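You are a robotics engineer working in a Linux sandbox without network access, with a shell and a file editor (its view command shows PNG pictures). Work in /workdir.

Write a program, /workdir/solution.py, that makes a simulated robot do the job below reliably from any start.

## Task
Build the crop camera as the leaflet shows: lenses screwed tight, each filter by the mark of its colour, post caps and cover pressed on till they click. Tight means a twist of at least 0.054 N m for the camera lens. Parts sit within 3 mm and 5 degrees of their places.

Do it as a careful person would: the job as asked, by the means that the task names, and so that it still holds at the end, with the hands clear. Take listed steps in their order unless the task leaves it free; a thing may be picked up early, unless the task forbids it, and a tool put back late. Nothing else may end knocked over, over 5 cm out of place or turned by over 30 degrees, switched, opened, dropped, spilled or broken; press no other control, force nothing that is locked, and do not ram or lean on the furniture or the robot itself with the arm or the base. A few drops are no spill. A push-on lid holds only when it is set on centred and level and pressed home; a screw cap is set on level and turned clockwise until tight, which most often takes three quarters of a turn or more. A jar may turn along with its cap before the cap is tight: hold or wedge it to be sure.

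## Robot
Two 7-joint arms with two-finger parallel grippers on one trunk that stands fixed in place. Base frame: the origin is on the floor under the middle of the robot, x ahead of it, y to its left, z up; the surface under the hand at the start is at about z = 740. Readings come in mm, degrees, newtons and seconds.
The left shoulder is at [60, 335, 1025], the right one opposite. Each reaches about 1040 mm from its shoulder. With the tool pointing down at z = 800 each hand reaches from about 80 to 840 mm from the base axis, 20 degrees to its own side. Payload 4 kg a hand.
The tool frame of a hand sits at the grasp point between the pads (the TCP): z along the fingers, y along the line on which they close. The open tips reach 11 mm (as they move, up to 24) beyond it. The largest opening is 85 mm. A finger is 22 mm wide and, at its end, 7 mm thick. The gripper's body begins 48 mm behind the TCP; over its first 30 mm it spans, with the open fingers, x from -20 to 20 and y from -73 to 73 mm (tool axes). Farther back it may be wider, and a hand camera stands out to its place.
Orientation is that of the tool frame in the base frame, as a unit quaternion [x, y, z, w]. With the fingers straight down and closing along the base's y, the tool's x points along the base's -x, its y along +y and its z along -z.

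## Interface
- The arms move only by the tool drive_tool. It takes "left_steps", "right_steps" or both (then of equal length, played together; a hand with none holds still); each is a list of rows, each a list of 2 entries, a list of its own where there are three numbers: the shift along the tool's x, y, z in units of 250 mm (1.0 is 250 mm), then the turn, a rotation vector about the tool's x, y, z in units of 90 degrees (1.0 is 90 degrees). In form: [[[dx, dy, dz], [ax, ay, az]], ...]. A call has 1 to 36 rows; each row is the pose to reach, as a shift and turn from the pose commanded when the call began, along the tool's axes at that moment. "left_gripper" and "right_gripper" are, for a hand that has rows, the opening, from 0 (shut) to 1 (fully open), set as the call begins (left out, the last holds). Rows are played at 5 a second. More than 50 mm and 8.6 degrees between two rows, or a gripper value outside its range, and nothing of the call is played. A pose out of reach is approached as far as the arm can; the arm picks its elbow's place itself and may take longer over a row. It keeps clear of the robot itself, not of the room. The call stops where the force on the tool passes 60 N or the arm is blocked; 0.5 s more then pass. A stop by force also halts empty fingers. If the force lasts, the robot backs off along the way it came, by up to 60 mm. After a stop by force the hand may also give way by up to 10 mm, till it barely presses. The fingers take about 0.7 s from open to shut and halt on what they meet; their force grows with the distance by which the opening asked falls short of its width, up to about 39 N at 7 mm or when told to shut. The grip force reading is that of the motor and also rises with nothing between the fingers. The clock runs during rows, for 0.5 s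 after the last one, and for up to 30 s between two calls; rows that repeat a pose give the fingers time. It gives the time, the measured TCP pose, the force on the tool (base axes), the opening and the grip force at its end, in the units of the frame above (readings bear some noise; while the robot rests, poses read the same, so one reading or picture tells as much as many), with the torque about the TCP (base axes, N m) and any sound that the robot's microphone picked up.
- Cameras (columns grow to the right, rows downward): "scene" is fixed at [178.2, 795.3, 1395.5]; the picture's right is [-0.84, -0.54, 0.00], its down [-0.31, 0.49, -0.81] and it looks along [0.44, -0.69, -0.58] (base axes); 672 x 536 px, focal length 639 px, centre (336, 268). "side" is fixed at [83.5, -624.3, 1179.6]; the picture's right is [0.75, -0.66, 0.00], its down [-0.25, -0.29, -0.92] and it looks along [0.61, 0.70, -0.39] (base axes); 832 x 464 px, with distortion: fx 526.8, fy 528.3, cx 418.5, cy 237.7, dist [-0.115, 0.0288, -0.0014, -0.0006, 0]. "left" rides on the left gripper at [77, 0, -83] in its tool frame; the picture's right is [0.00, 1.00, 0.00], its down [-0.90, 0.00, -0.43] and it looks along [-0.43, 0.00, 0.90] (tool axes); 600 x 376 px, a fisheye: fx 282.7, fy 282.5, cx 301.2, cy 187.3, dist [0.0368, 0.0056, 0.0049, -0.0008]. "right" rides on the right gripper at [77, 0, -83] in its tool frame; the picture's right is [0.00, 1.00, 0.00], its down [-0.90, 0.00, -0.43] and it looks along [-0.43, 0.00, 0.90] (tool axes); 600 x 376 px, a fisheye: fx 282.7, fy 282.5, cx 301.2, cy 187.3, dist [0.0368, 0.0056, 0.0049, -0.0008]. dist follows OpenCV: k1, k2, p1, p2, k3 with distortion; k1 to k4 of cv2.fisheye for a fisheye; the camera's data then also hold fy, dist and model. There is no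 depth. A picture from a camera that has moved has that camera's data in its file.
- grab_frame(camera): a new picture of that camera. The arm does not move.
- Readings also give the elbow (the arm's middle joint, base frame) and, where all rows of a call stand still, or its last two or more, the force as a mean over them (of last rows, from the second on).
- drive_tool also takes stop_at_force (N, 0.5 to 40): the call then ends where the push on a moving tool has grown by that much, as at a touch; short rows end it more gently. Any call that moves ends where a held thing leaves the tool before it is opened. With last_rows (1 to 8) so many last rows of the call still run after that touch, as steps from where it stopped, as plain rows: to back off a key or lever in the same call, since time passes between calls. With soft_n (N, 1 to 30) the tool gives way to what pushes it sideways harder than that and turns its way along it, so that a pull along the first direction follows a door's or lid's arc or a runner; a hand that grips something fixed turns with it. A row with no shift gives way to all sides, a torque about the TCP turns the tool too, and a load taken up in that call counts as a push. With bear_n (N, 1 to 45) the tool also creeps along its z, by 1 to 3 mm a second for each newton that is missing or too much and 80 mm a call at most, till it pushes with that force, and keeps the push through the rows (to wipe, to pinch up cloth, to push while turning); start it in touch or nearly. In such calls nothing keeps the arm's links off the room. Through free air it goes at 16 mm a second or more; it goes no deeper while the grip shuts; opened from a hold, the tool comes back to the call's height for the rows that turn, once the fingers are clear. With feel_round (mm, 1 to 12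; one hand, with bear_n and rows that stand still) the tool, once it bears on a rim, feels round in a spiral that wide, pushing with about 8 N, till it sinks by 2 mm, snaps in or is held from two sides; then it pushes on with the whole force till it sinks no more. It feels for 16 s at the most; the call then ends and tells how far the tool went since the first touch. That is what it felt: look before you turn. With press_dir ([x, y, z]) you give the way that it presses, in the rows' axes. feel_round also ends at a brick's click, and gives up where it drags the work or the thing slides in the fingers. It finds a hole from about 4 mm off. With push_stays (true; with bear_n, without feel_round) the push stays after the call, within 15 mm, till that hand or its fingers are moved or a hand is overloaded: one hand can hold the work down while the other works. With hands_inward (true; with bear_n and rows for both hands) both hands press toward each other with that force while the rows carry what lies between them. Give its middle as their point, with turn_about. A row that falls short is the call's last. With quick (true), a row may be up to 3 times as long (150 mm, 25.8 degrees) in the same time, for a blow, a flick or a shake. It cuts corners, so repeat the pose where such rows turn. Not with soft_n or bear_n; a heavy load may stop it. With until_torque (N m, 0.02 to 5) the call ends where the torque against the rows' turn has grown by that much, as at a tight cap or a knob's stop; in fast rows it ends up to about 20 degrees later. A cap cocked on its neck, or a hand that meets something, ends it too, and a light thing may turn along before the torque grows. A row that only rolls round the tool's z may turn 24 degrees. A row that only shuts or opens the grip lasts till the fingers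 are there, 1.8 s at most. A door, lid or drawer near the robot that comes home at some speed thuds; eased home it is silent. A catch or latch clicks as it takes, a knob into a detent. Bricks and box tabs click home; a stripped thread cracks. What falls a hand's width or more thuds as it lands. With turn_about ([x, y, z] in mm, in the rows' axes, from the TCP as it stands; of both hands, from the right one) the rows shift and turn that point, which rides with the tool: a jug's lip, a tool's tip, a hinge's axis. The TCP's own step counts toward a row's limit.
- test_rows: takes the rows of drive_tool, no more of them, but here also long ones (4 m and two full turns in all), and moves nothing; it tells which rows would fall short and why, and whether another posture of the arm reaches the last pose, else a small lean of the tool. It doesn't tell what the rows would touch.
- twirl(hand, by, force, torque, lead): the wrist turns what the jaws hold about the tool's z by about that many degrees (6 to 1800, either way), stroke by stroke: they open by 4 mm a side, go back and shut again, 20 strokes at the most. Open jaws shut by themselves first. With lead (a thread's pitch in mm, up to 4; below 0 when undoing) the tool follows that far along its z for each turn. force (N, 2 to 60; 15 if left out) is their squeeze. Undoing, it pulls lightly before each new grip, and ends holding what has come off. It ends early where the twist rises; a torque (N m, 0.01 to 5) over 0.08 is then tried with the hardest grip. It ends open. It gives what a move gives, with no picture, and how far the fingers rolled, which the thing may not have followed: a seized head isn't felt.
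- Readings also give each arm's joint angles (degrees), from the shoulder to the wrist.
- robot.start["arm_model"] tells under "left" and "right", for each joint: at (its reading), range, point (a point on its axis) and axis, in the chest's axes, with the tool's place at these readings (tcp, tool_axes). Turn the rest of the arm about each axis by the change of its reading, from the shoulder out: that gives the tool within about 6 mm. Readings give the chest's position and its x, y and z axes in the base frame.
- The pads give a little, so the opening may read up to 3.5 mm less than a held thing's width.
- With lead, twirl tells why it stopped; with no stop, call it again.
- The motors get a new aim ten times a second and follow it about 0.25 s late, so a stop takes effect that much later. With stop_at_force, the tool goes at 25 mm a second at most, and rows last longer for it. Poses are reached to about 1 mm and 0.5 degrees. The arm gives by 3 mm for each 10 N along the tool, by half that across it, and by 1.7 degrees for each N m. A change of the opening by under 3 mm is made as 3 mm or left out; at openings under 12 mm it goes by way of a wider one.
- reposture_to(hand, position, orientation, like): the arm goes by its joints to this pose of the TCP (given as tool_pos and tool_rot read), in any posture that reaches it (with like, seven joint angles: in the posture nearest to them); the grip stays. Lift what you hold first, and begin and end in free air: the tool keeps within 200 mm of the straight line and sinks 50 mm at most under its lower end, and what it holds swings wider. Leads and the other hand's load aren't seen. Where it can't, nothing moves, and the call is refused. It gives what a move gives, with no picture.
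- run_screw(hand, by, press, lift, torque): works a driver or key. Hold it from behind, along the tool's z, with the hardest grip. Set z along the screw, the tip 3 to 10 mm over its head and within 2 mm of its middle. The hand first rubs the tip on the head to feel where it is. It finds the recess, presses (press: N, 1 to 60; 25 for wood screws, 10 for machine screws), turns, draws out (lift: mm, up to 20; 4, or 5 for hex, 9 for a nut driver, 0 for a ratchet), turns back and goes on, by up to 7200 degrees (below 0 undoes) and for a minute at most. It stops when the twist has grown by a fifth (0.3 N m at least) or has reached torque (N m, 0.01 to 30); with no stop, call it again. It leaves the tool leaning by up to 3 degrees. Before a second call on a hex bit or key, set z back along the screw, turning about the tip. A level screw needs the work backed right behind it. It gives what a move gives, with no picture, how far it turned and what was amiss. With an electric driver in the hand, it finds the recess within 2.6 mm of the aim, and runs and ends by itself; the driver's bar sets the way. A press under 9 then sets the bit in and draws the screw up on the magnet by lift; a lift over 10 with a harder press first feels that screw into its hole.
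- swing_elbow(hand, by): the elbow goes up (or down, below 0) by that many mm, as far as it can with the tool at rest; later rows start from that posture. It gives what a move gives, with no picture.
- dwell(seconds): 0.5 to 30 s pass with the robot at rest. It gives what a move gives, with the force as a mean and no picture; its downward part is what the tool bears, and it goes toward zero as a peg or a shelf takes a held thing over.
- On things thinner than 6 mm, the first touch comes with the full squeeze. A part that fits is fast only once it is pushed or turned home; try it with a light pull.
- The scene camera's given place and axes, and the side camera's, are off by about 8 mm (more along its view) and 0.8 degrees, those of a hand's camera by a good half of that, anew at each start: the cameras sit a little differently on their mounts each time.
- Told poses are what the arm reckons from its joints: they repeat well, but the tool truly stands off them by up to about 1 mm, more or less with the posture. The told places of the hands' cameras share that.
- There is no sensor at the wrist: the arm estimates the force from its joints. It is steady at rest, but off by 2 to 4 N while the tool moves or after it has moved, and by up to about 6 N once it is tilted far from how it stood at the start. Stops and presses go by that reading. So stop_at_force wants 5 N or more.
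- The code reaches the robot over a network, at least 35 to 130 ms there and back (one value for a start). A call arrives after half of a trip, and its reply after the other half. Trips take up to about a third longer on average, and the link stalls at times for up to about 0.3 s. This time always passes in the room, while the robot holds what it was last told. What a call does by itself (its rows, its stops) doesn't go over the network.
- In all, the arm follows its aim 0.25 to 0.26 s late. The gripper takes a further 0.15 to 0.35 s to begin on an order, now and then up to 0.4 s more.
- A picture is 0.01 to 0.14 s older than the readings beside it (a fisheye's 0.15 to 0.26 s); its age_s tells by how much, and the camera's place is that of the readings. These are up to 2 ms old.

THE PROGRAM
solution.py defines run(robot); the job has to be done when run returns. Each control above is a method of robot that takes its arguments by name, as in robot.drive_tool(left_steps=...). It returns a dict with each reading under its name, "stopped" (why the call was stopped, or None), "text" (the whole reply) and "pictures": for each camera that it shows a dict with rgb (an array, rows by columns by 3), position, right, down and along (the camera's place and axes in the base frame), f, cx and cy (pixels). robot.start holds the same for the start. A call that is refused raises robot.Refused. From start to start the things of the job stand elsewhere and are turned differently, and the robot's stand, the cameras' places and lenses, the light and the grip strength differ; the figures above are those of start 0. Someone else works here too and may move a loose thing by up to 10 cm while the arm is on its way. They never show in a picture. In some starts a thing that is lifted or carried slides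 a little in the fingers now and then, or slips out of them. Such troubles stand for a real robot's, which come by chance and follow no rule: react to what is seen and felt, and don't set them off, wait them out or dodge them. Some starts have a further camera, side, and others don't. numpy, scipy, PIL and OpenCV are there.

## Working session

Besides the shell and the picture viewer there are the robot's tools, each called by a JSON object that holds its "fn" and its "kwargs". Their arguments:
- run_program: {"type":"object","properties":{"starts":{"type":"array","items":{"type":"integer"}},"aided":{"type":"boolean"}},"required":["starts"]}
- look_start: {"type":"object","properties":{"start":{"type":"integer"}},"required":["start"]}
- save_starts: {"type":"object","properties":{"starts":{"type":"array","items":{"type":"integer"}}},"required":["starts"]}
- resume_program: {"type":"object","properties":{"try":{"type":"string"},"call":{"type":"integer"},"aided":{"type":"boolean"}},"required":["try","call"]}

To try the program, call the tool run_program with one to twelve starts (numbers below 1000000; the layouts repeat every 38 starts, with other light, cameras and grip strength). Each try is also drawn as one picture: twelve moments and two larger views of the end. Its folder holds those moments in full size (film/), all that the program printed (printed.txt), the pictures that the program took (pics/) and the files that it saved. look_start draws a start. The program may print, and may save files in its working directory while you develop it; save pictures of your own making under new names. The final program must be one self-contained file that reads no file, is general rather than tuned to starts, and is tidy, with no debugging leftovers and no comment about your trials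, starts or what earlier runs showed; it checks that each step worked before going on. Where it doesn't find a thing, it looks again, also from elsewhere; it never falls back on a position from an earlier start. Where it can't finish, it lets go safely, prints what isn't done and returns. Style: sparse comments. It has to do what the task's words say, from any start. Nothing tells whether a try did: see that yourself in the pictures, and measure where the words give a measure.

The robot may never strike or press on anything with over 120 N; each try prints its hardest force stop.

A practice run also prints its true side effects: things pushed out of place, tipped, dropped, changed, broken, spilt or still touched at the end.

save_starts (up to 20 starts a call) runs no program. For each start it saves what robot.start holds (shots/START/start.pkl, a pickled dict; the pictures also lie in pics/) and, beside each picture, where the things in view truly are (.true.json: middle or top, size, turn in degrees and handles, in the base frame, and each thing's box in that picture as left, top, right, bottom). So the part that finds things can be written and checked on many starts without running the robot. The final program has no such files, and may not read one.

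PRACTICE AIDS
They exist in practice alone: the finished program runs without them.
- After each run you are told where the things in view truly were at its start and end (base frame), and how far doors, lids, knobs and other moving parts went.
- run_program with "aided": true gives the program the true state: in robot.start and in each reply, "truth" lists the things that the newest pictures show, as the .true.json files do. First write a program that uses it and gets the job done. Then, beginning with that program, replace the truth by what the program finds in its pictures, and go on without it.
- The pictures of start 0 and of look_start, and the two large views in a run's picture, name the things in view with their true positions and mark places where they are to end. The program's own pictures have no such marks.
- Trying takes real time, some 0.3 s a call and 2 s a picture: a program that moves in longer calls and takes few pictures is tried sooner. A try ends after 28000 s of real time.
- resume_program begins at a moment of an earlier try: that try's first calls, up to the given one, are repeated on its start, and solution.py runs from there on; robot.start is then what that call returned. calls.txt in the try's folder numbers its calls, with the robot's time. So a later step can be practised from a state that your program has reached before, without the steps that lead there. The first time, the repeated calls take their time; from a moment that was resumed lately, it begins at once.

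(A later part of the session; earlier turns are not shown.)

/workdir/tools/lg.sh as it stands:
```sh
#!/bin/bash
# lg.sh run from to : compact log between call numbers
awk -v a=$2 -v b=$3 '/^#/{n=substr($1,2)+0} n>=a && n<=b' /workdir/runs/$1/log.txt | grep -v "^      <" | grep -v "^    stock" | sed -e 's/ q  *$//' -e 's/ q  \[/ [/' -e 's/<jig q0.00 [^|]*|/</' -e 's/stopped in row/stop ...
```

```bash
cd /workdir && tools/lg.sh 020_start33 248 269 150 | grep -v "evidence\|travel\|work\|update <\(post\|.* filter\)"; python3 tools/dr.py 020_start33 4 300 53:update 54:update 55:load 56:load 57:update 58:update 59:load 60:load 61:load 62:check
```

```text
#248 468s l attempt/move 1 [710.3,18.2,821.6 yaw 53 tilt 0 roll 0] F -1,-0,-1 op 26.4   
    plan 0 3.53 right [710.2,-343.5,777.1 yaw -135 tilt 8 roll 0] 
    plan 0 12.82 right [620.8,-176.0,767.4 yaw 165 tilt 22 roll 0] 
    update <lens q0.43 710.4,-343.1,761.3 t180 y41 | ERR 0.4,-0.1,7.3 t0 y-90> S53
    plan 0 inf None None 
    plan 5 24.45 right [714.2,-329.0,778.4 yaw -105 tilt 22 roll -0] 
    update <lens q0.46 710.4,-343.1,761.2 t180 y41 | ERR 0.4,-0.1,7.2 t0 y-90> S54
#254 482s r pick/grip 1 [714.8,-328.8,809.8 yaw -105 tilt 22 roll -0] F -0,3,3 op 27.9   
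#255 483s r pick/move 2 [714.2,-329.3,800.2 yaw -105 tilt 22 roll -0] F -0,3,2 op 27.9   
#256 485s r pick/creep 8 [714.3,-329.3,778.6 yaw -105 tilt 22 roll -0] F 0,2,3 op 27.9   
#257 486s r pick/grip 1 [714.2,-329.3,778.6 yaw -105 tilt 22 roll -0] F 0,2,3 op 17.7   
#258 488s r attempt/pick 7 [713.9,-329.1,817.1 yaw -105 tilt 22 roll -0] F 1,2,1 op 17.7   
    load <lens q0.34 710.4,-342.9,799.4 t180 y42 | ERR 0.4,0.1,6.4 t0 y-90> change 0.22,0.20,0.29 S55
    goal inf None 
    goal 18.00 [468.7,-105.5,763.1 yaw -60 tilt 68 roll -0] 
    load <lens q0.23 460.1,-90.2,769.0 t90 y-60 | ERR 3.1,-5.2,0.0 t90 y30> change -0.12,0.04,0.18 S56
#262 493s r put_down/move 1 [468.7,-105.2,778.1 yaw -60 tilt 68 roll -0] F -1,-0,1 op 17.7   
#263 495s r put_down/creep 8 [469.3,-105.6,763.2 yaw -60 tilt 68 roll -0] F -1,0,2 op 17.7   ['stop 8: force']
#264 496s r let_go/grip 1 [469.2,-105.6,763.2 yaw -60 tilt 68 roll -0] F -1,0,2 op 25.7   
#265 498s r put_down/let_go 5 [469.0,-105.1,808.3 yaw -60 tilt 68 roll -0] F 0,-1,-0 op 25.7   
    DETOUR lens 
    plan 0 12.32 right [620.8,-176.0,767.4 yaw 165 tilt 22 roll 0] 
    plan 0 9.45 right [452.6,-76.3,767.7 yaw -60 tilt 35 roll -0] 
    plan 5 8.78 right [614.8,-174.4,768.3 yaw 165 tilt 22 roll 0] 
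    plan 5 7.89 right [455.2,-80.7,768.7 yaw -60 tilt 22 roll -0] 
    update <lens q0.34 462.3,-88.6,748.7 t90 y-60 | ERR 3.3,-4.6,-0.3 t90 y30> S57
    plan 0 9.21 right [453.8,-74.1,768.4 yaw -60 tilt 35 roll -0] 
    plan 5 8.26 right [456.8,-79.2,768.2 yaw -60 tilt 22 roll -0] 
    update <lens q0.56 462.0,-88.8,748.7 t90 y-61 | ERR 3.0,-4.8,-0.3 t90 y30> S58
```

View /workdir/v/a.png

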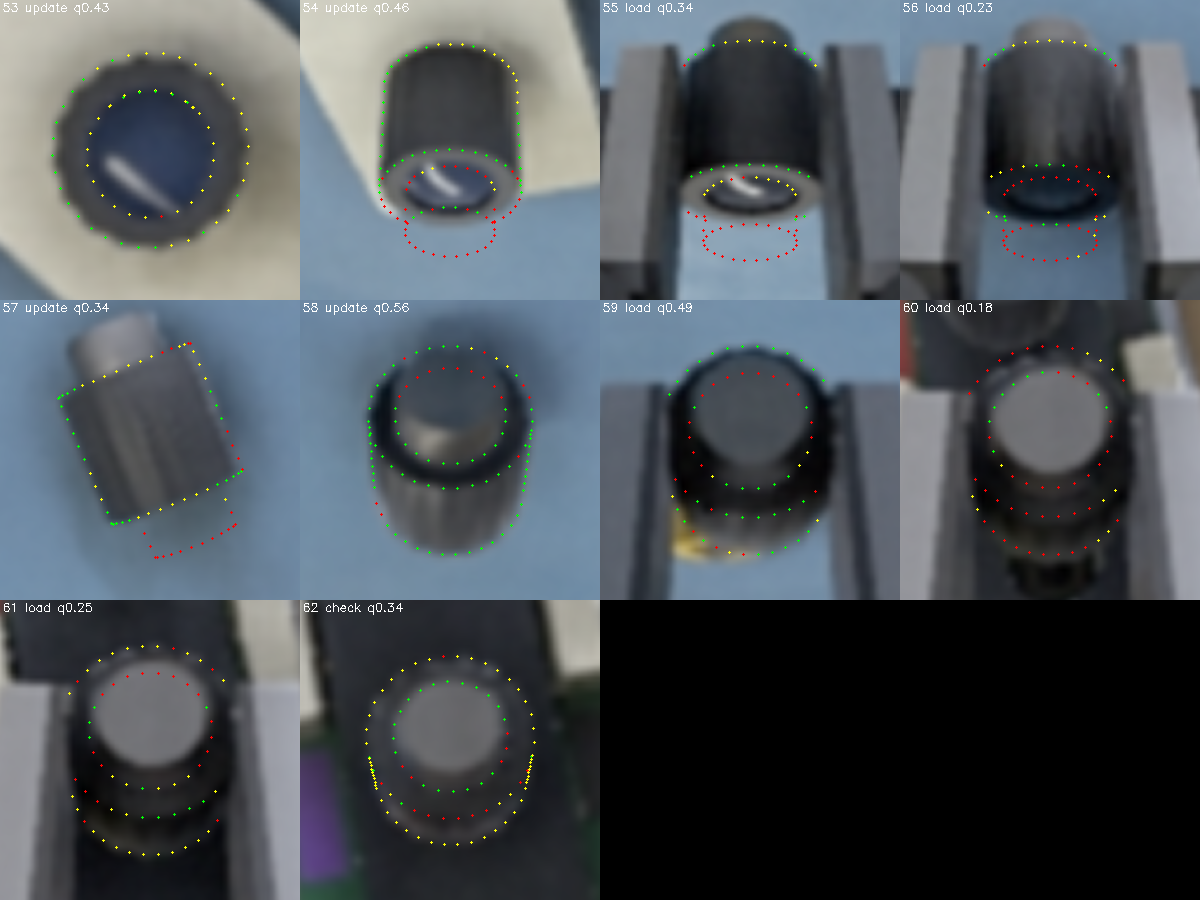

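```bash
cd /workdir && tools/lg.sh 020_start22 183 222 150 | grep -v "evidence\|travel\|plan\|update <\(post\|.* filter\)\|line_up/move"; tools/lg.sh 020_start22 488 524 150 | grep -v "evidence\|travel\|plan\|update <\(post\|.* filter\)\|line_up/move"
```

```text
    update <lens q0.48 543.3,-178.6,749.3 t90 y-125 | ERR 0.3,1.4,0.3 t90 y-125> S46
#185 333s r pick/grip 1 [552.0,-164.4,800.6 yaw -124 tilt 35 roll -0] F 0,-1,1 op 27.6   
#186 334s r pick/move 2 [552.6,-165.0,790.2 yaw -125 tilt 35 roll -0] F 2,-1,1 op 27.6   
#187 336s r pick/creep 8 [553.1,-165.0,768.2 yaw -125 tilt 35 roll -0] F 1,-1,1 op 27.6   
#188 337s r pick/grip 1 [552.8,-164.5,768.3 yaw -125 tilt 35 roll 0] F 1,-1,1 op 17.9   
#189 339s r attempt/pick 7 [552.7,-164.6,806.3 yaw -125 tilt 35 roll 0] F 1,-2,-1 op 17.9   
    load <lens q0.44 542.6,-179.2,787.8 t90 y-125 | ERR 0.6,0.8,0.8 t90 y162> change -0.86,0.12,0.05 S47
    goal 3.02 [613.0,151.5,803.3 yaw -80 tilt 55 roll 0] 
    load <lens q0.37 609.8,170.7,810.1 t0 y-146 | ERR -0.2,-0.3,2.1 t2 y-80> change 0.11,-0.10,0.20 S48
    work 0.51 289 < ERR -0.1,0.0,0.0 t0 y-90> 
    work 0.41 217 < ERR -0.3,-0.1,0.0 t0 y-90> 
    load <lens q0.37 610.0,168.7,794.3 t0 y10 | ERR -0.0,-0.3,1.3 t2 y-80> change -0.08,0.03,0.13 S49
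    work 0.50 288 < ERR 0.3,-0.4,0.0 t0 y-90> 
    work 0.40 214 < ERR 0.2,-0.4,0.0 t0 y-90> 
#196 349s r set_in/creep 7 [613.2,150.1,804.8 yaw -80 tilt 55 roll 0] F 1,3,0 op 17.9   ['stop 7: force']
    down 1.37 
#197 350s r set_in/creep 4 [613.5,150.1,804.5 yaw -80 tilt 55 roll 0] F -1,1,7 op 17.9   
    down 1.07 
#198 367s r set_in/feel 3 [612.2,150.4,804.3 yaw -83 tilt 56 roll 1] F 3,3,7 op 17.9   ['the right tool went since the first touch: [-1.4, 0.4, -0.2]'
    felt -1.15,0.33,0.87 
#199 368s r set_in/move 4 [609.1,150.5,821.6 yaw -84 tilt 55 roll 1] F 3,4,-6 op 17.9   
    goal 2.77 [613.4,150.1,803.4 yaw -80 tilt 55 roll -0] 
    load <lens q0.26 610.9,168.2,811.9 t0 y35 | ERR -0.1,-1.8,0.9 t10 y-80> change -0.48,-0.08,-0.20 S50
    work 0.37 293 < ERR -0.3,-7.7,-3.0 t1 y-90> 
    work 0.23 219 < ERR -0.3,-7.7,-3.0 t1 y-90> 
    load <lens q0.32 609.9,168.9,795.4 t0 y36 | ERR -0.1,-2.1,1.4 t10 y-80> change -0.61,0.04,-0.28 S51
    work 0.34 290 < ERR 0.1,-8.0,-3.0 t1 y-90> 
    work 0.23 215 < ERR 0.1,-8.0,-3.0 t1 y-90> 
#206 376s r set_in/creep 7 [613.6,151.0,811.2 yaw -80 tilt 55 roll 0] F 2,5,2 op 17.9   ['stop 5: force']
    down 7.42 
#207 378s r set_in/creep 7 [614.0,151.1,810.8 yaw -80 tilt 55 roll -0] F 2,5,2 op 17.9   ['stop 6: force']
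    down 7.02 
#208 395s r set_in/feel 3 [610.0,152.5,810.1 yaw -82 tilt 55 roll 0] F 1,-2,9 op 17.9   ['the right tool went since the first touch: [-3.5, 1.7, -0.9]
    felt -3.12,1.48,6.32 
#209 396s r set_in/move 4 [607.4,154.5,828.5 yaw -81 tilt 55 roll -0] F 2,4,0 op 17.9   
    goal 2.77 [613.1,151.0,803.8 yaw -80 tilt 55 roll -0] 
    load <lens q0.35 610.5,169.6,810.6 t0 y-133 | ERR -0.5,-0.4,1.6 t1 y-79> change 0.71,0.04,0.28 S52
    work 0.33 290 < ERR 0.0,-8.0,-3.0 t1 y-90> 
    work 0.22 218 < ERR 0.0,-8.0,-3.0 t1 y-90> 
    load <lens q0.37 609.8,169.3,794.5 t0 y81 | ERR -0.2,-0.7,1.5 t1 y-79> change -0.02,0.00,-0.02 S53
    work 0.37 287 < ERR 0.2,-7.9,-3.0 t1 y-90> 
    work 0.27 211 < ERR 0.4,-7.4,-3.0 t1 y-90> 
#216 403s r set_in/creep 7 [614.2,151.2,810.1 yaw -80 tilt 55 roll 0] F 2,3,0 op 17.9   ['stop 4: force']
    down 6.75 
#217 405s r set_in/creep 6 [614.3,151.0,809.9 yaw -80 tilt 56 roll 0] F 1,3,1 op 17.9   ['stop 6: force']
    down 6.55 
#218 422s r set_in/feel 3 [614.9,154.9,806.8 yaw -79 tilt 57 roll -1] F -3,8,8 op 17.9   ['the right tool went since the first touch: [0.7, 3.2, -3.3]
    felt 1.40,3.91,3.45 
#219 424s r set_in/move 4 [620.0,147.8,824.5 yaw -80 tilt 56 roll -1] F 1,4,-0 op 17.9   
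    TROUBLE the lens does not go in 
#220 425s r recover/move 4 [621.5,148.6,866.0 yaw -80 tilt 56 roll -1] F 2,4,-1 op 17.9   
    goal 2.87 [499.2,103.6,769.3 yaw -60 tilt 55 roll -0] 
    load <lens q0.41 490.6,119.8,771.7 t0 y-22 | ERR 0.6,-1.2,0.7 t3 y-58> change -0.49,-0.11,0.11 S54
#488 918s r pick/move 2 [778.4,-140.4,801.3 yaw 74 tilt 15 roll -0] F 3,2,-1 op 72.0   
#489 920s r pick/creep 8 [778.4,-140.2,780.2 yaw 74 tilt 15 roll -0] F 3,2,-0 op 72.0   
#490 922s r pick/grip 1 [778.3,-140.4,779.9 yaw 73 tilt 15 roll -0] F 1,2,-1 op 54.1   
#491 924s r attempt/pick 7 [777.9,-140.5,818.1 yaw 73 tilt 15 roll -0] F 2,2,-1 op 54.1   
    load <cover q0.55 773.5,-154.8,800.3 t0 y73 | ERR -11.5,-36.8,0.3 t0 y73> change 17.00,0.17,-4.68 S102
    goal 1.11 [610.2,164.9,798.3 yaw 90 tilt 15 roll -0] 
    load <cover q0.63 610.1,149.4,845.8 t0 y90 | ERR 0.1,-38.6,0.8 t0 y90> change 0.74,-0.01,-0.47 S103
    work 0.00 0 < ERR 0.1,-0.1,0.0 t0 y-90> 
    work 0.00 0 < ERR 0.1,-0.1,0.0 t0 y-90> 
    load <cover q0.60 609.9,149.9,828.6 t0 y90 | ERR -0.1,-39.1,0.6 t0 y90> change 0.02,-0.00,-0.02 S104
    work 0.00 0 < ERR 0.1,-0.1,0.0 t0 y-90> 
    work 0.00 0 < ERR 0.1,-0.1,0.0 t0 y-90> 
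#498 933s r set_in/creep 26 [610.7,166.7,834.6 yaw 90 tilt 15 roll -0] F 0,3,-1 op 54.1   ['stop 9: force']
    down 36.58 
#499 937s r set_in/creep 21 [610.1,166.9,816.2 yaw 90 tilt 15 roll -0] F 2,3,1 op 54.1   ['stop 16: force']
    down 18.18 
#500 946s r set_in/feel 3 [612.4,156.4,805.4 yaw 91 tilt 18 roll 0] F 1,1,-0 op 54.1   ['the right tool went since the first touch: [1.9, -9.9, -10.6]
    felt 2.22,-9.35,7.38 
#501 949s r set_in/move 9 [613.8,152.8,869.1 yaw 91 tilt 18 roll 0] F 1,2,-2 op 54.1   
    goal 1.07 [610.2,165.8,798.0 yaw 90 tilt 15 roll -0] 
    load <cover q0.60 610.5,150.0,849.0 t10 y90 | ERR -0.5,-38.0,7.0 t10 y90> change -1.18,-0.02,-4.39 S105
    work 0.00 0 < ERR 0.1,-0.1,0.0 t0 y-90> 
    work 0.00 0 < ERR 0.1,-0.1,0.0 t0 y-90> 
    goal 0.92 [610.2,163.3,796.0 yaw 90 tilt 25 roll -0] 
    load <cover q0.62 610.5,149.9,845.2 t0 y90 | ERR -0.5,-39.1,0.2 t1 y90> change 0.42,-0.01,-0.33 S106
    work 0.00 0 < ERR 0.1,-0.1,0.0 t0 y-90> 
    work 0.00 0 < ERR 0.1,-0.1,0.0 t0 y-90> 
    load <cover q0.65 609.8,149.7,829.0 t0 y90 | ERR -0.2,-39.3,1.0 t0 y90> change 0.04,-0.01,-0.03 S107
    work 0.00 0 < ERR 0.1,-0.1,0.0 t0 y-90> 
    work 0.00 0 < ERR 0.1,-0.1,0.0 t0 y-90> 
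#510 961s r set_in/creep 26 [610.4,164.0,813.8 yaw 90 tilt 24 roll -0] F 2,2,1 op 54.1   ['stop 19: force']
    down 17.97 
#511 963s r set_in/creep 12 [610.5,164.5,813.7 yaw 90 tilt 24 roll 0] F 3,2,0 op 54.1   ['stop 7: force']
    down 17.87 
#512 972s r set_in/feel 3 [610.1,154.0,802.8 yaw 90 tilt 29 roll 0] F 1,2,1 op 54.1   ['the right tool went since the first touch: [-0.2, -10.3, -10.8
    felt -0.09,-9.90,6.97 
#513 974s r set_in/move 9 [610.5,149.7,866.5 yaw 90 tilt 29 roll 0] F 2,3,-2 op 54.1   
    goal 0.91 [610.2,163.9,795.8 yaw 90 tilt 25 roll -0] 
    load <cover q0.19 609.6,151.0,845.3 t1 y90 | ERR -0.4,-36.0,2.3 t11 y90> change -1.66,0.12,0.56 S108
    work 0.00 0 < ERR 0.1,-0.1,0.0 t0 y-90> 
    work 0.00 0 < ERR 0.1,-0.1,0.0 t0 y-90> 
    load <cover q0.14 610.6,150.6,828.5 t2 y90 | ERR -0.4,-37.4,2.5 t11 y90> change -0.97,0.03,0.14 S109
    work 0.00 0 < ERR 0.1,-0.1,0.0 t0 y-90> 
    work 0.00 0 < ERR 0.1,-0.1,0.0 t0 y-90> 
#520 985s r set_in/creep 26 [610.9,163.6,813.7 yaw 90 tilt 24 roll -0] F 2,1,-0 op 54.1   ['stop 19: force']
    down 17.87 
#521 987s r set_in/creep 12 [610.8,163.9,813.2 yaw 90 tilt 24 roll -0] F 1,2,-1 op 54.1   ['stop 6: force']
    down 17.37 
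#522 996s r set_in/feel 3 [610.2,154.9,802.4 yaw 90 tilt 29 roll -0] F 2,4,0 op 54.1   ['the right tool went since the first touch: [-0.4, -9.1, -10.7
    felt 0.01,-9.00,6.57 
#523 998s r set_in/move 9 [610.4,150.5,866.4 yaw 90 tilt 28 roll 0] F 4,3,-2 op 54.1   
    TROUBLE the cover does not go in 
    goal 0.72 [456.5,13.5,776.8 yaw 105 tilt 25 roll -0] 
```

```bash
cd /workdir; ls; wc -l src/*; cat src/a_geom.py src/b_vision.py
```

```text
exp
pics
runs
shots
solution.py
src
start0
tools
v
  283 src/a_geom.py
  172 src/b_vision.py
  336 src/c_find.py
  275 src/d_arm.py
  179 src/e_plan.py
  490 src/f_job.py
  159 src/z_dev.py
 1894 total
"""Builds the crop camera: board, lens mount, post caps, lenses, filters, cover.

Lengths are in mm and angles in degrees; a pose is a 4 x 4 matrix in the base frame.
"""
from collections import namedtuple
from functools import lru_cache
from itertools import permutations, product

import cv2
import numpy as np
from scipy.optimize import least_squares
from scipy.spatial import ConvexHull
from scipy.spatial.transform import Rotation

TABLE = 740.0
X, Y, Z = np.eye(3)


class Trouble(Exception):
    """A step did not work out."""


# ---------------------------------------------------------------- poses

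def shift(*offset):
    pose = np.eye(4)
    pose[:3, 3] = np.hstack(offset)
    return pose


def turn(vector):
    pose = np.eye(4)
    pose[:3, :3] = cv2.Rodrigues(np.radians(np.asarray(vector, float)))[0]
    return pose


def turn_of(pose):
    return Rotation.from_matrix(pose[:3, :3]).as_rotvec(degrees=True)


def spot(pose):
    return pose[..., :3, 3]


def at(position, pose):
    pose = pose.copy()
    pose[..., :3, 3] = position
    return pose


def inverse(pose):
    return np.linalg.inv(pose)


def apply(pose, points):
    return points @ np.swapaxes(pose[..., :3, :3], -1, -2) + (
        spot(pose) if pose.ndim == 2 else spot(pose)[:, None])


def norm(vectors):
    return np.linalg.norm(vectors, axis=-1)


def unit(vectors):
    return vectors / (norm(vectors)[..., None] + 1e-12)


def heading(vectors):
    return np.degrees(np.arctan2(vectors[..., 1], vectors[..., 0]))


def angle(a, b):
    return np.degrees(np.arccos(np.clip((unit(a) * unit(b)).sum(-1), -1, 1)))


def wrap(degrees):
    return (degrees + 180) % 360 - 180


def swing(a, b):
    """The shortest turn that takes direction a to direction b."""
    return turn(unit(np.cross(a, b)) * angle(a, b))


def down(yaw, pitch=0.0, roll=0.0):
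    """Tool pointing down; a positive pitch raises the side of the camera."""
    return turn(Z * yaw) @ turn(X * roll) @ turn(Y * (pitch + 180))


# ---------------------------------------------------------------- shapes

BLUE, DARK, GREY, WHITE, WOOD, GREEN, RED, PURPLE, YELLOW, ORANGE, OTHER = (1 << i for i in range(11))
ANY = (1 << 11) - 1
UNSEEN = 0

Prism = namedtuple("Prism", "x y half_x half_y bottom top corner tint")


def box(length, width, bottom, top, tint, x=0.0, y=0.0, corner=1.0):
    return Prism(x, y, length / 2, width / 2, bottom, top, corner, tint)


def rod(diameter, bottom, top, tint, x=0.0, y=0.0):
    return box(diameter, diameter, bottom, top, tint, x, y, diameter / 2)


def support(prism, normals):
    core = np.array([prism.half_x, prism.half_y]) - prism.corner
    return np.array(prism[:2]) + np.sign(normals) * core + normals * prism.corner


@lru_cache(None)
def rim(prism, step):
    """Points round a prism and their outward normals."""
    if prism.corner == prism.half_x:
        count = 4 * max(3, round(prism.corner * 3 / step))
        angles = (np.arange(count) + 0.5) * 2 * np.pi / count
        normals = np.c_[np.cos(angles), np.sin(angles)]
        return support(prism, normals), normals
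    half = np.array([prism.half_x, prism.half_y])
    points, normals = [], []
    for normal in np.array([[1.0, 0], [0, 1], [-1, 0], [0, -1]]):
        along = np.abs(normal[::-1]) * (half - prism.corner - step / 8)
        count = max(3, round(2 * norm(along) / step))
        points.append(prism[:2] + normal * half + np.linspace(-1, 1, count)[:, None] * along)
        normals.append(np.tile(normal, (count, 1)))
    return np.vstack(points), np.vstack(normals)


def lifted(points, height):
    return np.c_[points, np.broadcast_to(height, len(points))]


class Shape:
    """Upright prisms in a part's own frame. Marks are flat patches on its top faces."""

    def __init__(self, name, solids, marks=(), step=5.0, creases=False, tint=None):
        self.name, self.solids, self.marks = name, solids, marks
        self.step, self.creases = step, creases
        self.table = np.array(solids, float)
        self.tint = tint or solids[0].tint
        self.length, self.width = 2 * self.table[:, 2:4].max(0)
        self.round = solids[0].corner == solids[0].half_x
        self.bottom, self.top = self.table[:, 4].min(), self.table[:, 5].max()
        self.hull = np.vstack([lifted(rim(s, 6.0)[0], z) for s in solids for z in (s.bottom, s.top)])
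        self.radius = norm(self.hull).max()
        self.cloud = np.vstack([self.surface(s) for s in solids])

    @staticmethod
    def surface(prism, step=1.5):
        span = lambda a, b: np.linspace(a, b, int((b - a) / step) + 2)
        grid = np.dstack(np.meshgrid(span(-prism.half_x, prism.half_x), span(-prism.half_y, prism.half_y)))
        beyond = np.abs(grid) - [prism.half_x, prism.half_y] + prism.corner
        face = grid[norm(np.maximum(beyond, 0)) <= prism.corner] + prism[:2]
        wall = [lifted(rim(prism, step)[0], z) for z in span(prism.bottom, prism.top)]
        return np.vstack([lifted(face, prism.bottom), lifted(face, prism.top)] + wall)

    def edges(self, eye):
        """Outline as seen from eye, as rows of point, tangent, outward direction and tint."""
        rows = [np.zeros((0, 10))]

        def add(points, height, normals, rise, tint):
            tangents = lifted(normals[:, ::-1] * [-1, 1], 0)
            rows.append(np.c_[lifted(points, height), tangents, lifted(normals, rise), np.full(len(points), tint)])

        for solid in (s for s in self.solids if s.tint):
            points, normals = rim(solid, self.step)
            facing = ((eye[:2] - points) * normals).sum(1) > 0
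            for height, rise in ((solid.top, 1), (solid.bottom, -1)):
                seen = (eye[2] - height) * rise > 0
                outline = facing != seen
                add(points[outline], height, normals[outline], rise, solid.tint)
                if seen and self.creases:
                    add(points[facing], height, normals[facing], 0, ANY)
            heights = np.arange(solid.bottom + 1.5, solid.top - 1, self.step * 0.6)
            for side in (1, -1) if facing.any() else ():
                point = np.array(solid[:2])
                for _ in range(3):
                    normal = unit(point - eye[:2])[::-1] * [-side, side]
                    point = support(solid, normal)
                rows.append(np.array([[*point, z, *Z, *normal, 0, solid.tint] for z in heights]).reshape(-1, 10))
        for mark in (m for m in self.marks if eye[2] > m.top):
            add(rim(mark, self.step)[0], mark.top, rim(mark, self.step)[1], 0, mark.tint)
        return np.vstack(rows)

    def entries(self, eye, points):
        """How far beyond each point its line of sight enters each solid (inf: it misses)."""
        x, y, half_x, half_y, bottom, top, corner, _ = self.table.T
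        rays = unit(points - eye)[:, None] + 1e-9
        ends = (np.array([[x - half_x, y - half_y, bottom], [x + half_x, y + half_y, top]]).transpose(0, 2, 1)
                - eye)[:, None] / rays
        near, far = ends.min(0).max(2), ends.max(0).min(2)
        offset, flat = eye[:2] - np.c_[x, y], rays[..., :2]
        a, b = (flat ** 2).sum(2), (flat * offset).sum(2)
        root = np.sqrt(np.maximum(b * b - a * ((offset ** 2).sum(1) - corner ** 2), 0))
        near = np.where(corner == half_x, np.maximum(near, (-b - root) / a), near)
        far = np.where(corner == half_x, np.minimum(far, (-b + root) / a), far)
        return np.where((near < far) & (far > 0), near - norm(points - eye)[:, None], np.inf)


PORTS = (-57, -19, 19, 57)
POSTS = (-86, 86)
BANDS = {"green": GREEN, "red": RED, "purple": PURPLE, "yellow": YELLOW}
BRASS = WOOD | YELLOW | ORANGE
RUDDY = WOOD | RED | ORANGE
BLACK = DARK | GREY
PALE = WHITE | GREY

JIG = Shape(
    "jig",
    [box(269.3, 109.4, -9, 0, WOOD)]
    + [box(38, 11, 0, 6, UNSEEN, x, y) for x in (-68, 68) for y in (-33, 33)]
    + [box(11, 48, 0, 6, UNSEEN, x) for x in (-109.5, 109.5)],
    [rod(5.7, 0, 1.5, PALE | BLUE | DARK, x, y) for x in (-124, 124) for y in (-44, 44)], 7.0)
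BACK = Shape(
    "camera back",
    [box(206, 54, 0, 8, PALE | BLUE | DARK, corner=2), box(200, 48, 8, 11, UNSEEN)]
    + [rod(10, 11, 16, BRASS, x) for x in POSTS] + [rod(5, 16, 37, UNSEEN, x) for x in POSTS]
    + [rod(8, 11, 16, BRASS, x, y) for x in (-38, 38) for y in (-18, 18)] + [rod(3, 16, 20, UNSEEN, 38, -18)],
    step=6.0)
BOARD = Shape(
    "board",
    [box(188, 44, -0.8, 0.8, GREEN)] + [box(18, 7, 0.8, 10.2, PALE, 0, y, 0.2) for y in (-18.5, 18.5)]
    + [box(14, 6, 0.8, 2.5, UNSEEN, x, 18) for x in PORTS],
    [rod(6, 0, 0.8, ANY, x) for x in POSTS] + [box(8, 8, 0, 1.6, PALE, x, corner=0.2) for x in PORTS])
MOUNT = Shape(
    "lens mount", [box(188, 26, -5, 5, BLACK, corner=2)],
    [rod(12.5, 0, 5, ANY, x) for x in PORTS] + [rod(6, 0, 5, ANY, x) for x in POSTS], creases=True)
COVER = Shape(
    "cover", [box(206, 54, -21.5, 21.5, PALE)], [rod(20, 0, 21.5, ANY, x) for x in PORTS], 6.0, True)
CAP = Shape("post cap", [rod(13.4, -7, 5, RUDDY), rod(15, 1.5, 7, RUDDY)], (), 3.0, True, ORANGE)
LENS = Shape(
    "lens", [rod(17.7, -5.5, 11.5, BLACK), rod(11, -11.5, -5.5, BLACK | WHITE)], [rod(12, 0, 11.5, ANY)], 3.0, True)
FILTERS = {tint: Shape(name + " filter", [rod(25, -6, 6, tint)], [rod(14, 0, 6, ANY)], 4.0, True)
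           for name, tint in BANDS.items()}
RACK_HOLES = (-67.5, -22.5, 22.5, 67.5)
RACK = Shape("rack", [box(190, 36, -10, 0, PALE, corner=3)], [rod(12.5, 0, 0, ANY, x) for x in RACK_HOLES], 7.0)
TRAY = Shape("tray", [box(155, 146, -4, 0, WOOD)] + [box(10, 146, 0, 8, WOOD, x) for x in (-72.5, 72.5)], (), 8.0, True)
LEAFLET = Shape("leaflet", [box(420, 297, -3, 0, PALE, y=148.5)], step=12.0)
LEAN = 61


class Thing:
    def __init__(self, shape, pose, quality=0.0):
        self.shape, self.pose, self.quality = shape, pose, quality
        self.handled = False

    def moved(self, motion):
        return Thing(self.shape, motion @ self.pose, self.quality)

    @property
    def position(self):
        return spot(self.pose)

    @property
    def hull(self):
        return apply(self.pose, self.shape.hull)

    def near(self, other, gap):
        return norm(self.position - other.position) < self.shape.radius + other.shape.radius + gap


def resting(shape, xy, attitude, floor=TABLE):
    return Thing(shape, at((*xy, floor - apply(at(0, attitude), shape.hull)[:, 2].min()), attitude))


def fingertip(opening):
    """How far the fingertips reach beyond the TCP."""
    return np.sqrt(57.5 ** 2 - (opening / 2 - 5.5) ** 2) - 33.3


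def finger_blocks(opening):
    """Corners of the convex blocks that make up the fingers, in the tool frame."""
    gap, tip = opening / 2, fingertip(opening)
    profiles = (
        (11, ((gap, tip), (gap + 7, tip), (gap + 7, tip - 39), (gap, tip - 39))),
        (8, ((gap + 7, tip - 7), (gap + 12, tip - 8), (gap + 17, tip - 42), (gap + 2, tip - 42))),
        (19.5, ((gap + 1, tip - 47), (gap + 8, tip - 43), (gap + 14, tip - 47), (20, -88), (4, -88))),
        (13.5, ((gap + 5, tip - 43), (gap + 25, tip - 45), (gap + 32, tip - 49),
                (64 + gap * 0.25, -75 - gap * 0.4), (50, -105), (10, -100))),
        (38, ((0, -72), (30, -72), (38, -90), (0, -90))))
    return [np.array([(x, side * y, z) for x in (-half, half) for y, z in profile])
            for half, profile in profiles for side in (-1, 1)]


# ---------------------------------------------------------------- pictures

CAMERA = shift(77, 0, -83) @ turn(Z * 90) @ turn(X * -25.5)


def project(lens, points):
    """Fisheye projection of points given in the camera frame."""
    radius = np.hypot(points[..., 0], points[..., 1]) + 1e-9
    theta = np.minimum(np.arctan2(radius, points[..., 2]), 1.6)
    scale = theta * np.polyval([*lens["dist"][::-1], 1], theta ** 2) / radius
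    return points[..., :2] * scale[..., None] * (lens["f"], lens["fy"]) + (lens["cx"], lens["cy"])


def silhouette(lens, points, mask):
    chords = points[:, None] + (np.roll(points, len(points) // 3, 0) - points)[:, None] * [[0], [1 / 3], [2 / 3]]
    outline = cv2.convexHull(np.round(project(lens, chords.reshape(-1, 3)) * 4).astype(np.int32))
    return cv2.fillConvexPoly(mask, outline, 1, shift=2)


def blind_area(lens, opening, offset):
    """The pixels that show the fingers or lie outside the image circle."""
    rows, columns = lens["rgb"].shape[:2]
    mask = cv2.circle(np.ones((rows, columns), np.uint8), (columns // 2, rows // 2), 312, 0, -1)
    for block in finger_blocks(opening):
        silhouette(lens, apply(inverse(CAMERA @ offset), block), mask)
    return mask


def chroma(rgb):
    level = rgb.mean(2)
    a = (rgb[..., 0] - rgb[..., 1]) / (level + 10)
    b = (rgb[..., 2] - (rgb[..., 0] + rgb[..., 1]) / 2) / (level + 10)
    return level, np.hypot(a, b), np.degrees(np.arctan2(b, a))


def classify(rgb):
    level, strength, hue = chroma(rgb)
    within = lambda low, high, least: ((hue - low) % 360 < high - low) & (strength > least) & (level > 28)
    rules = (
        (within(150, 225, 0.25), GREEN), (within(35, 92, 0.33), PURPLE), (within(-35, 0, 0.4), RED),
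        (within(-58, -35, 0.56), ORANGE), (within(-100, -58, 0.56), YELLOW), (within(-100, -30, 0.17), WOOD),
        (level < 48, DARK), (within(92, 150, 0.3) & (level > 58), BLUE), (within(92, 150, 0.2) & (level > 95), BLUE),
        (level > 122, WHITE), (strength < 0.5, GREY))
    return np.select(*zip(*rules), OTHER).astype(np.uint16)


def sample(image, pixels, smooth=False):
    grid = pixels.reshape(len(pixels), -1, 2).astype(np.float32)
    values = cv2.remap(image, grid, None, cv2.INTER_LINEAR if smooth else cv2.INTER_NEAREST)
    return values.reshape(pixels.shape[:-1] + image.shape[2:])


class View:
    """A hand camera's picture, balanced so that the table always has the same colour."""

    def __init__(self, picture, tool, opening, offset):
        self.picture, self.opening = picture, opening
        axes = Rotation.from_matrix(np.array([picture["right"], picture["down"], picture["along"]]).T)
        self.tool = at(spot(tool), turn(axes.as_rotvec(degrees=True)) @ inverse(CAMERA))
        self.told = self.tool @ CAMERA
        self.pose = self.told @ offset
        blind = cv2.dilate(blind_area(picture, opening, offset), np.ones((3, 3))) > 0
        rgb = cv2.GaussianBlur(picture["rgb"].astype(np.float32), (0, 0), 0.7)
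        level, strength, hue = chroma(rgb)
        table = (hue > 100) & (hue < 150) & (strength > 0.15) & (level > 55) & ~blind
        if table.sum() > 2000:
            rgb *= np.float32([90, 120, 150]) / np.median(rgb[table], 0)
        self.rgb = rgb
        self.labels = np.where(blind, UNSEEN, classify(rgb)).astype(np.uint16)

    def pixels(self, points):
        return project(self.picture, apply(inverse(self.pose), points))

    def share_seen(self, thing):
        return (sample(self.labels, self.pixels(thing.hull)) != UNSEEN).mean()

    def labels_without(self, things):
        mask = np.zeros(self.labels.shape, np.uint8)
        for thing in things:
            silhouette(self.picture, apply(inverse(self.pose), thing.hull), mask)
        return np.where(cv2.dilate(mask, np.ones((3, 3))), UNSEEN, self.labels).astype(np.uint16)

    def outline(self, things, others):
        """The edges of things that should show in this picture."""
        eye, parts = spot(self.pose), []
        for thing in things:
            rows = thing.shape.edges(apply(inverse(thing.pose), eye))
            rows[:, :9] = (rows[:, :9].reshape(-1, 3) @ thing.pose[:3, :3].T).reshape(-1, 9)
            parts.append(rows + np.r_[thing.position, np.zeros(7)])
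        rows = np.vstack(parts)
        tints = rows[:, 9].astype(np.uint16)
        probes = rows[:, :3] + 0.3 * rows[:, 6:9]
        keep = sample(self.labels, self.pixels(probes)) != UNSEEN
        for thing in (*things, *others):
            local = inverse(thing.pose)
            depth = thing.shape.entries(apply(local, eye), apply(local, probes))
            keep &= depth.min(1) > -1.2
            if thing in things:
                alike = tints[:, None] == thing.shape.table[:, 7]
                keep &= ~(alike & np.isfinite(depth)).any(1)
        return rows[keep, :3], rows[keep, 3:6], rows[keep, 6:9], tints[keep]

    def find_edges(self, points, tangents, outward, tints, reach, nudge=0):
        """Looks across each expected edge for the real one: normals, offsets (px), found."""
        pixels = self.pixels(points)
        along = unit(self.pixels(points + 0.1 * tangents) - pixels)
        normals = along[:, ::-1] * [-1, 1]
        normals *= np.sign(((self.pixels(points + 0.1 * outward) - pixels) * normals).sum(1))[:, None]
        steps = np.arange(-round(2 * reach) - 5, round(2 * reach) + 6) / 2
        line = (pixels + nudge)[:, None] + steps[:, None] * normals[:, None]
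        profile = sum(sample(self.rgb, line + k * along[:, None], True) for k in (-1, 0, 1)) / 3
        contrast = norm(profile[:, 4:-2] - profile[:, 2:-4])
        labels = sample(self.labels, line)
        member = (labels & tints[:, None]) > 0
        inside, outside = member[:, :-6] | member[:, 1:-5], member[:, 6:] & member[:, 5:-1]
        fitting = inside & (~outside | (tints == ANY)[:, None]) & (labels[:, 6:] != UNSEEN)
        steps = steps[3:-3]
        peak = (contrast >= np.roll(contrast, 1, 1)) & (contrast >= np.roll(contrast, -1, 1))
        merit = contrast * peak * np.where(fitting, 1, 0.25) * (1 - 0.6 * (steps / steps[-1]) ** 2)
        row, best = np.arange(len(points)), merit[:, 1:-1].argmax(1) + 1
        a, b, c = (contrast[row, best + k] for k in (-1, 0, 1))
        offsets = steps[best] + 0.25 * np.clip((a - c) / np.minimum(a - 2 * b + c, -1e-6), -1, 1)
        trust = np.where(fitting[row, best], 1, 0.3) * peak[row, best] * np.clip((b - 3) / 8, 0, 1)
        return normals, offsets, trust


Fit = namedtuple("Fit", "motion quality count information")


def fit(things, views, slack, others=(), reach=5.0, axes=np.eye(3)):
    """Moves things together onto the edges in the pictures.

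    slack is the doubt about their pose: three shifts and three turns along axes. Further unknowns are how far
    outlines seem to swell in the light at hand, and how many pixels each picture is out of line with the first.
    """
    others = [other for other in others if other not in things and other.near(things[0], 40)]
    pivot = shift(things[0].position)
    prior = np.diag(1 / np.square([*slack, 0.3, 0.01, 0.01] + [0.6, 0.6] * (len(views) - 1)))
    state, motion = np.zeros(len(prior)), np.eye(4)
    for span in reach * np.array([1, 0.7, 0.45, 0.25, 0.1, 0.1]):
        moved = [thing.moved(motion) for thing in things]
        rows = [np.zeros((0, len(state) + 3))]
        for view, nudge, which in zip(views, state[7:].reshape(-1, 2), np.eye(len(views))):
            points, tangents, outward, tints = view.outline(moved, others)
            if len(points):
                width = max(1.5, span * view.picture["f"] / np.median(norm(points - spot(view.pose))))
                normals, offsets, trust = view.find_edges(points, tangents, outward, tints, width, nudge)
                slope = np.stack([((view.pixels(points + 0.1 * e) - view.pixels(points - 0.1 * e)) * normals).sum(1)
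                                  for e in (X, Y, Z)], 1) / 0.2
                lever = np.radians(np.cross(points - moved[0].position, slope))
                swell = tints != ANY
                rows.append(np.c_[slope @ axes, lever @ axes, swell, np.kron(which, normals),
                                  offsets - swell * state[6], trust, np.full(len(points), width)])
        rows = np.vstack(rows)
        jacobian, (offsets, trust, width) = rows[:, :-3], rows[:, -3:].T
        step = np.zeros(len(state))
        for scale in (1, 0.6, 0.4, 0.4):
            weight = 2 * trust / (1 + ((offsets - jacobian @ step) / (scale * width)) ** 2) ** 2
            information = jacobian.T @ (jacobian * weight[:, None])
            step = np.linalg.solve(information + prior, jacobian.T @ (weight * offsets) - prior @ state)
        state += step
        motion = shift(axes @ state[:3]) @ pivot @ turn(axes @ state[3:6]) @ inverse(pivot)
    undue_swell = state[6] - np.clip(state[6], -0.5, 0.5)
    agreement = trust * np.exp(-0.5 * ((offsets - jacobian @ step + undue_swell * jacobian[:, 6]) / 0.7) ** 2)
    return Fit(motion, agreement.sum() / (len(rows) + 6), len(rows), information[:7, :7])


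def refine(thing, views, slack, others=(), reach=5.0, axes=np.eye(3)):
    result = fit([thing], views, slack, others, reach, axes)
    return Thing(thing.shape, result.motion @ thing.pose, result.quality)
```

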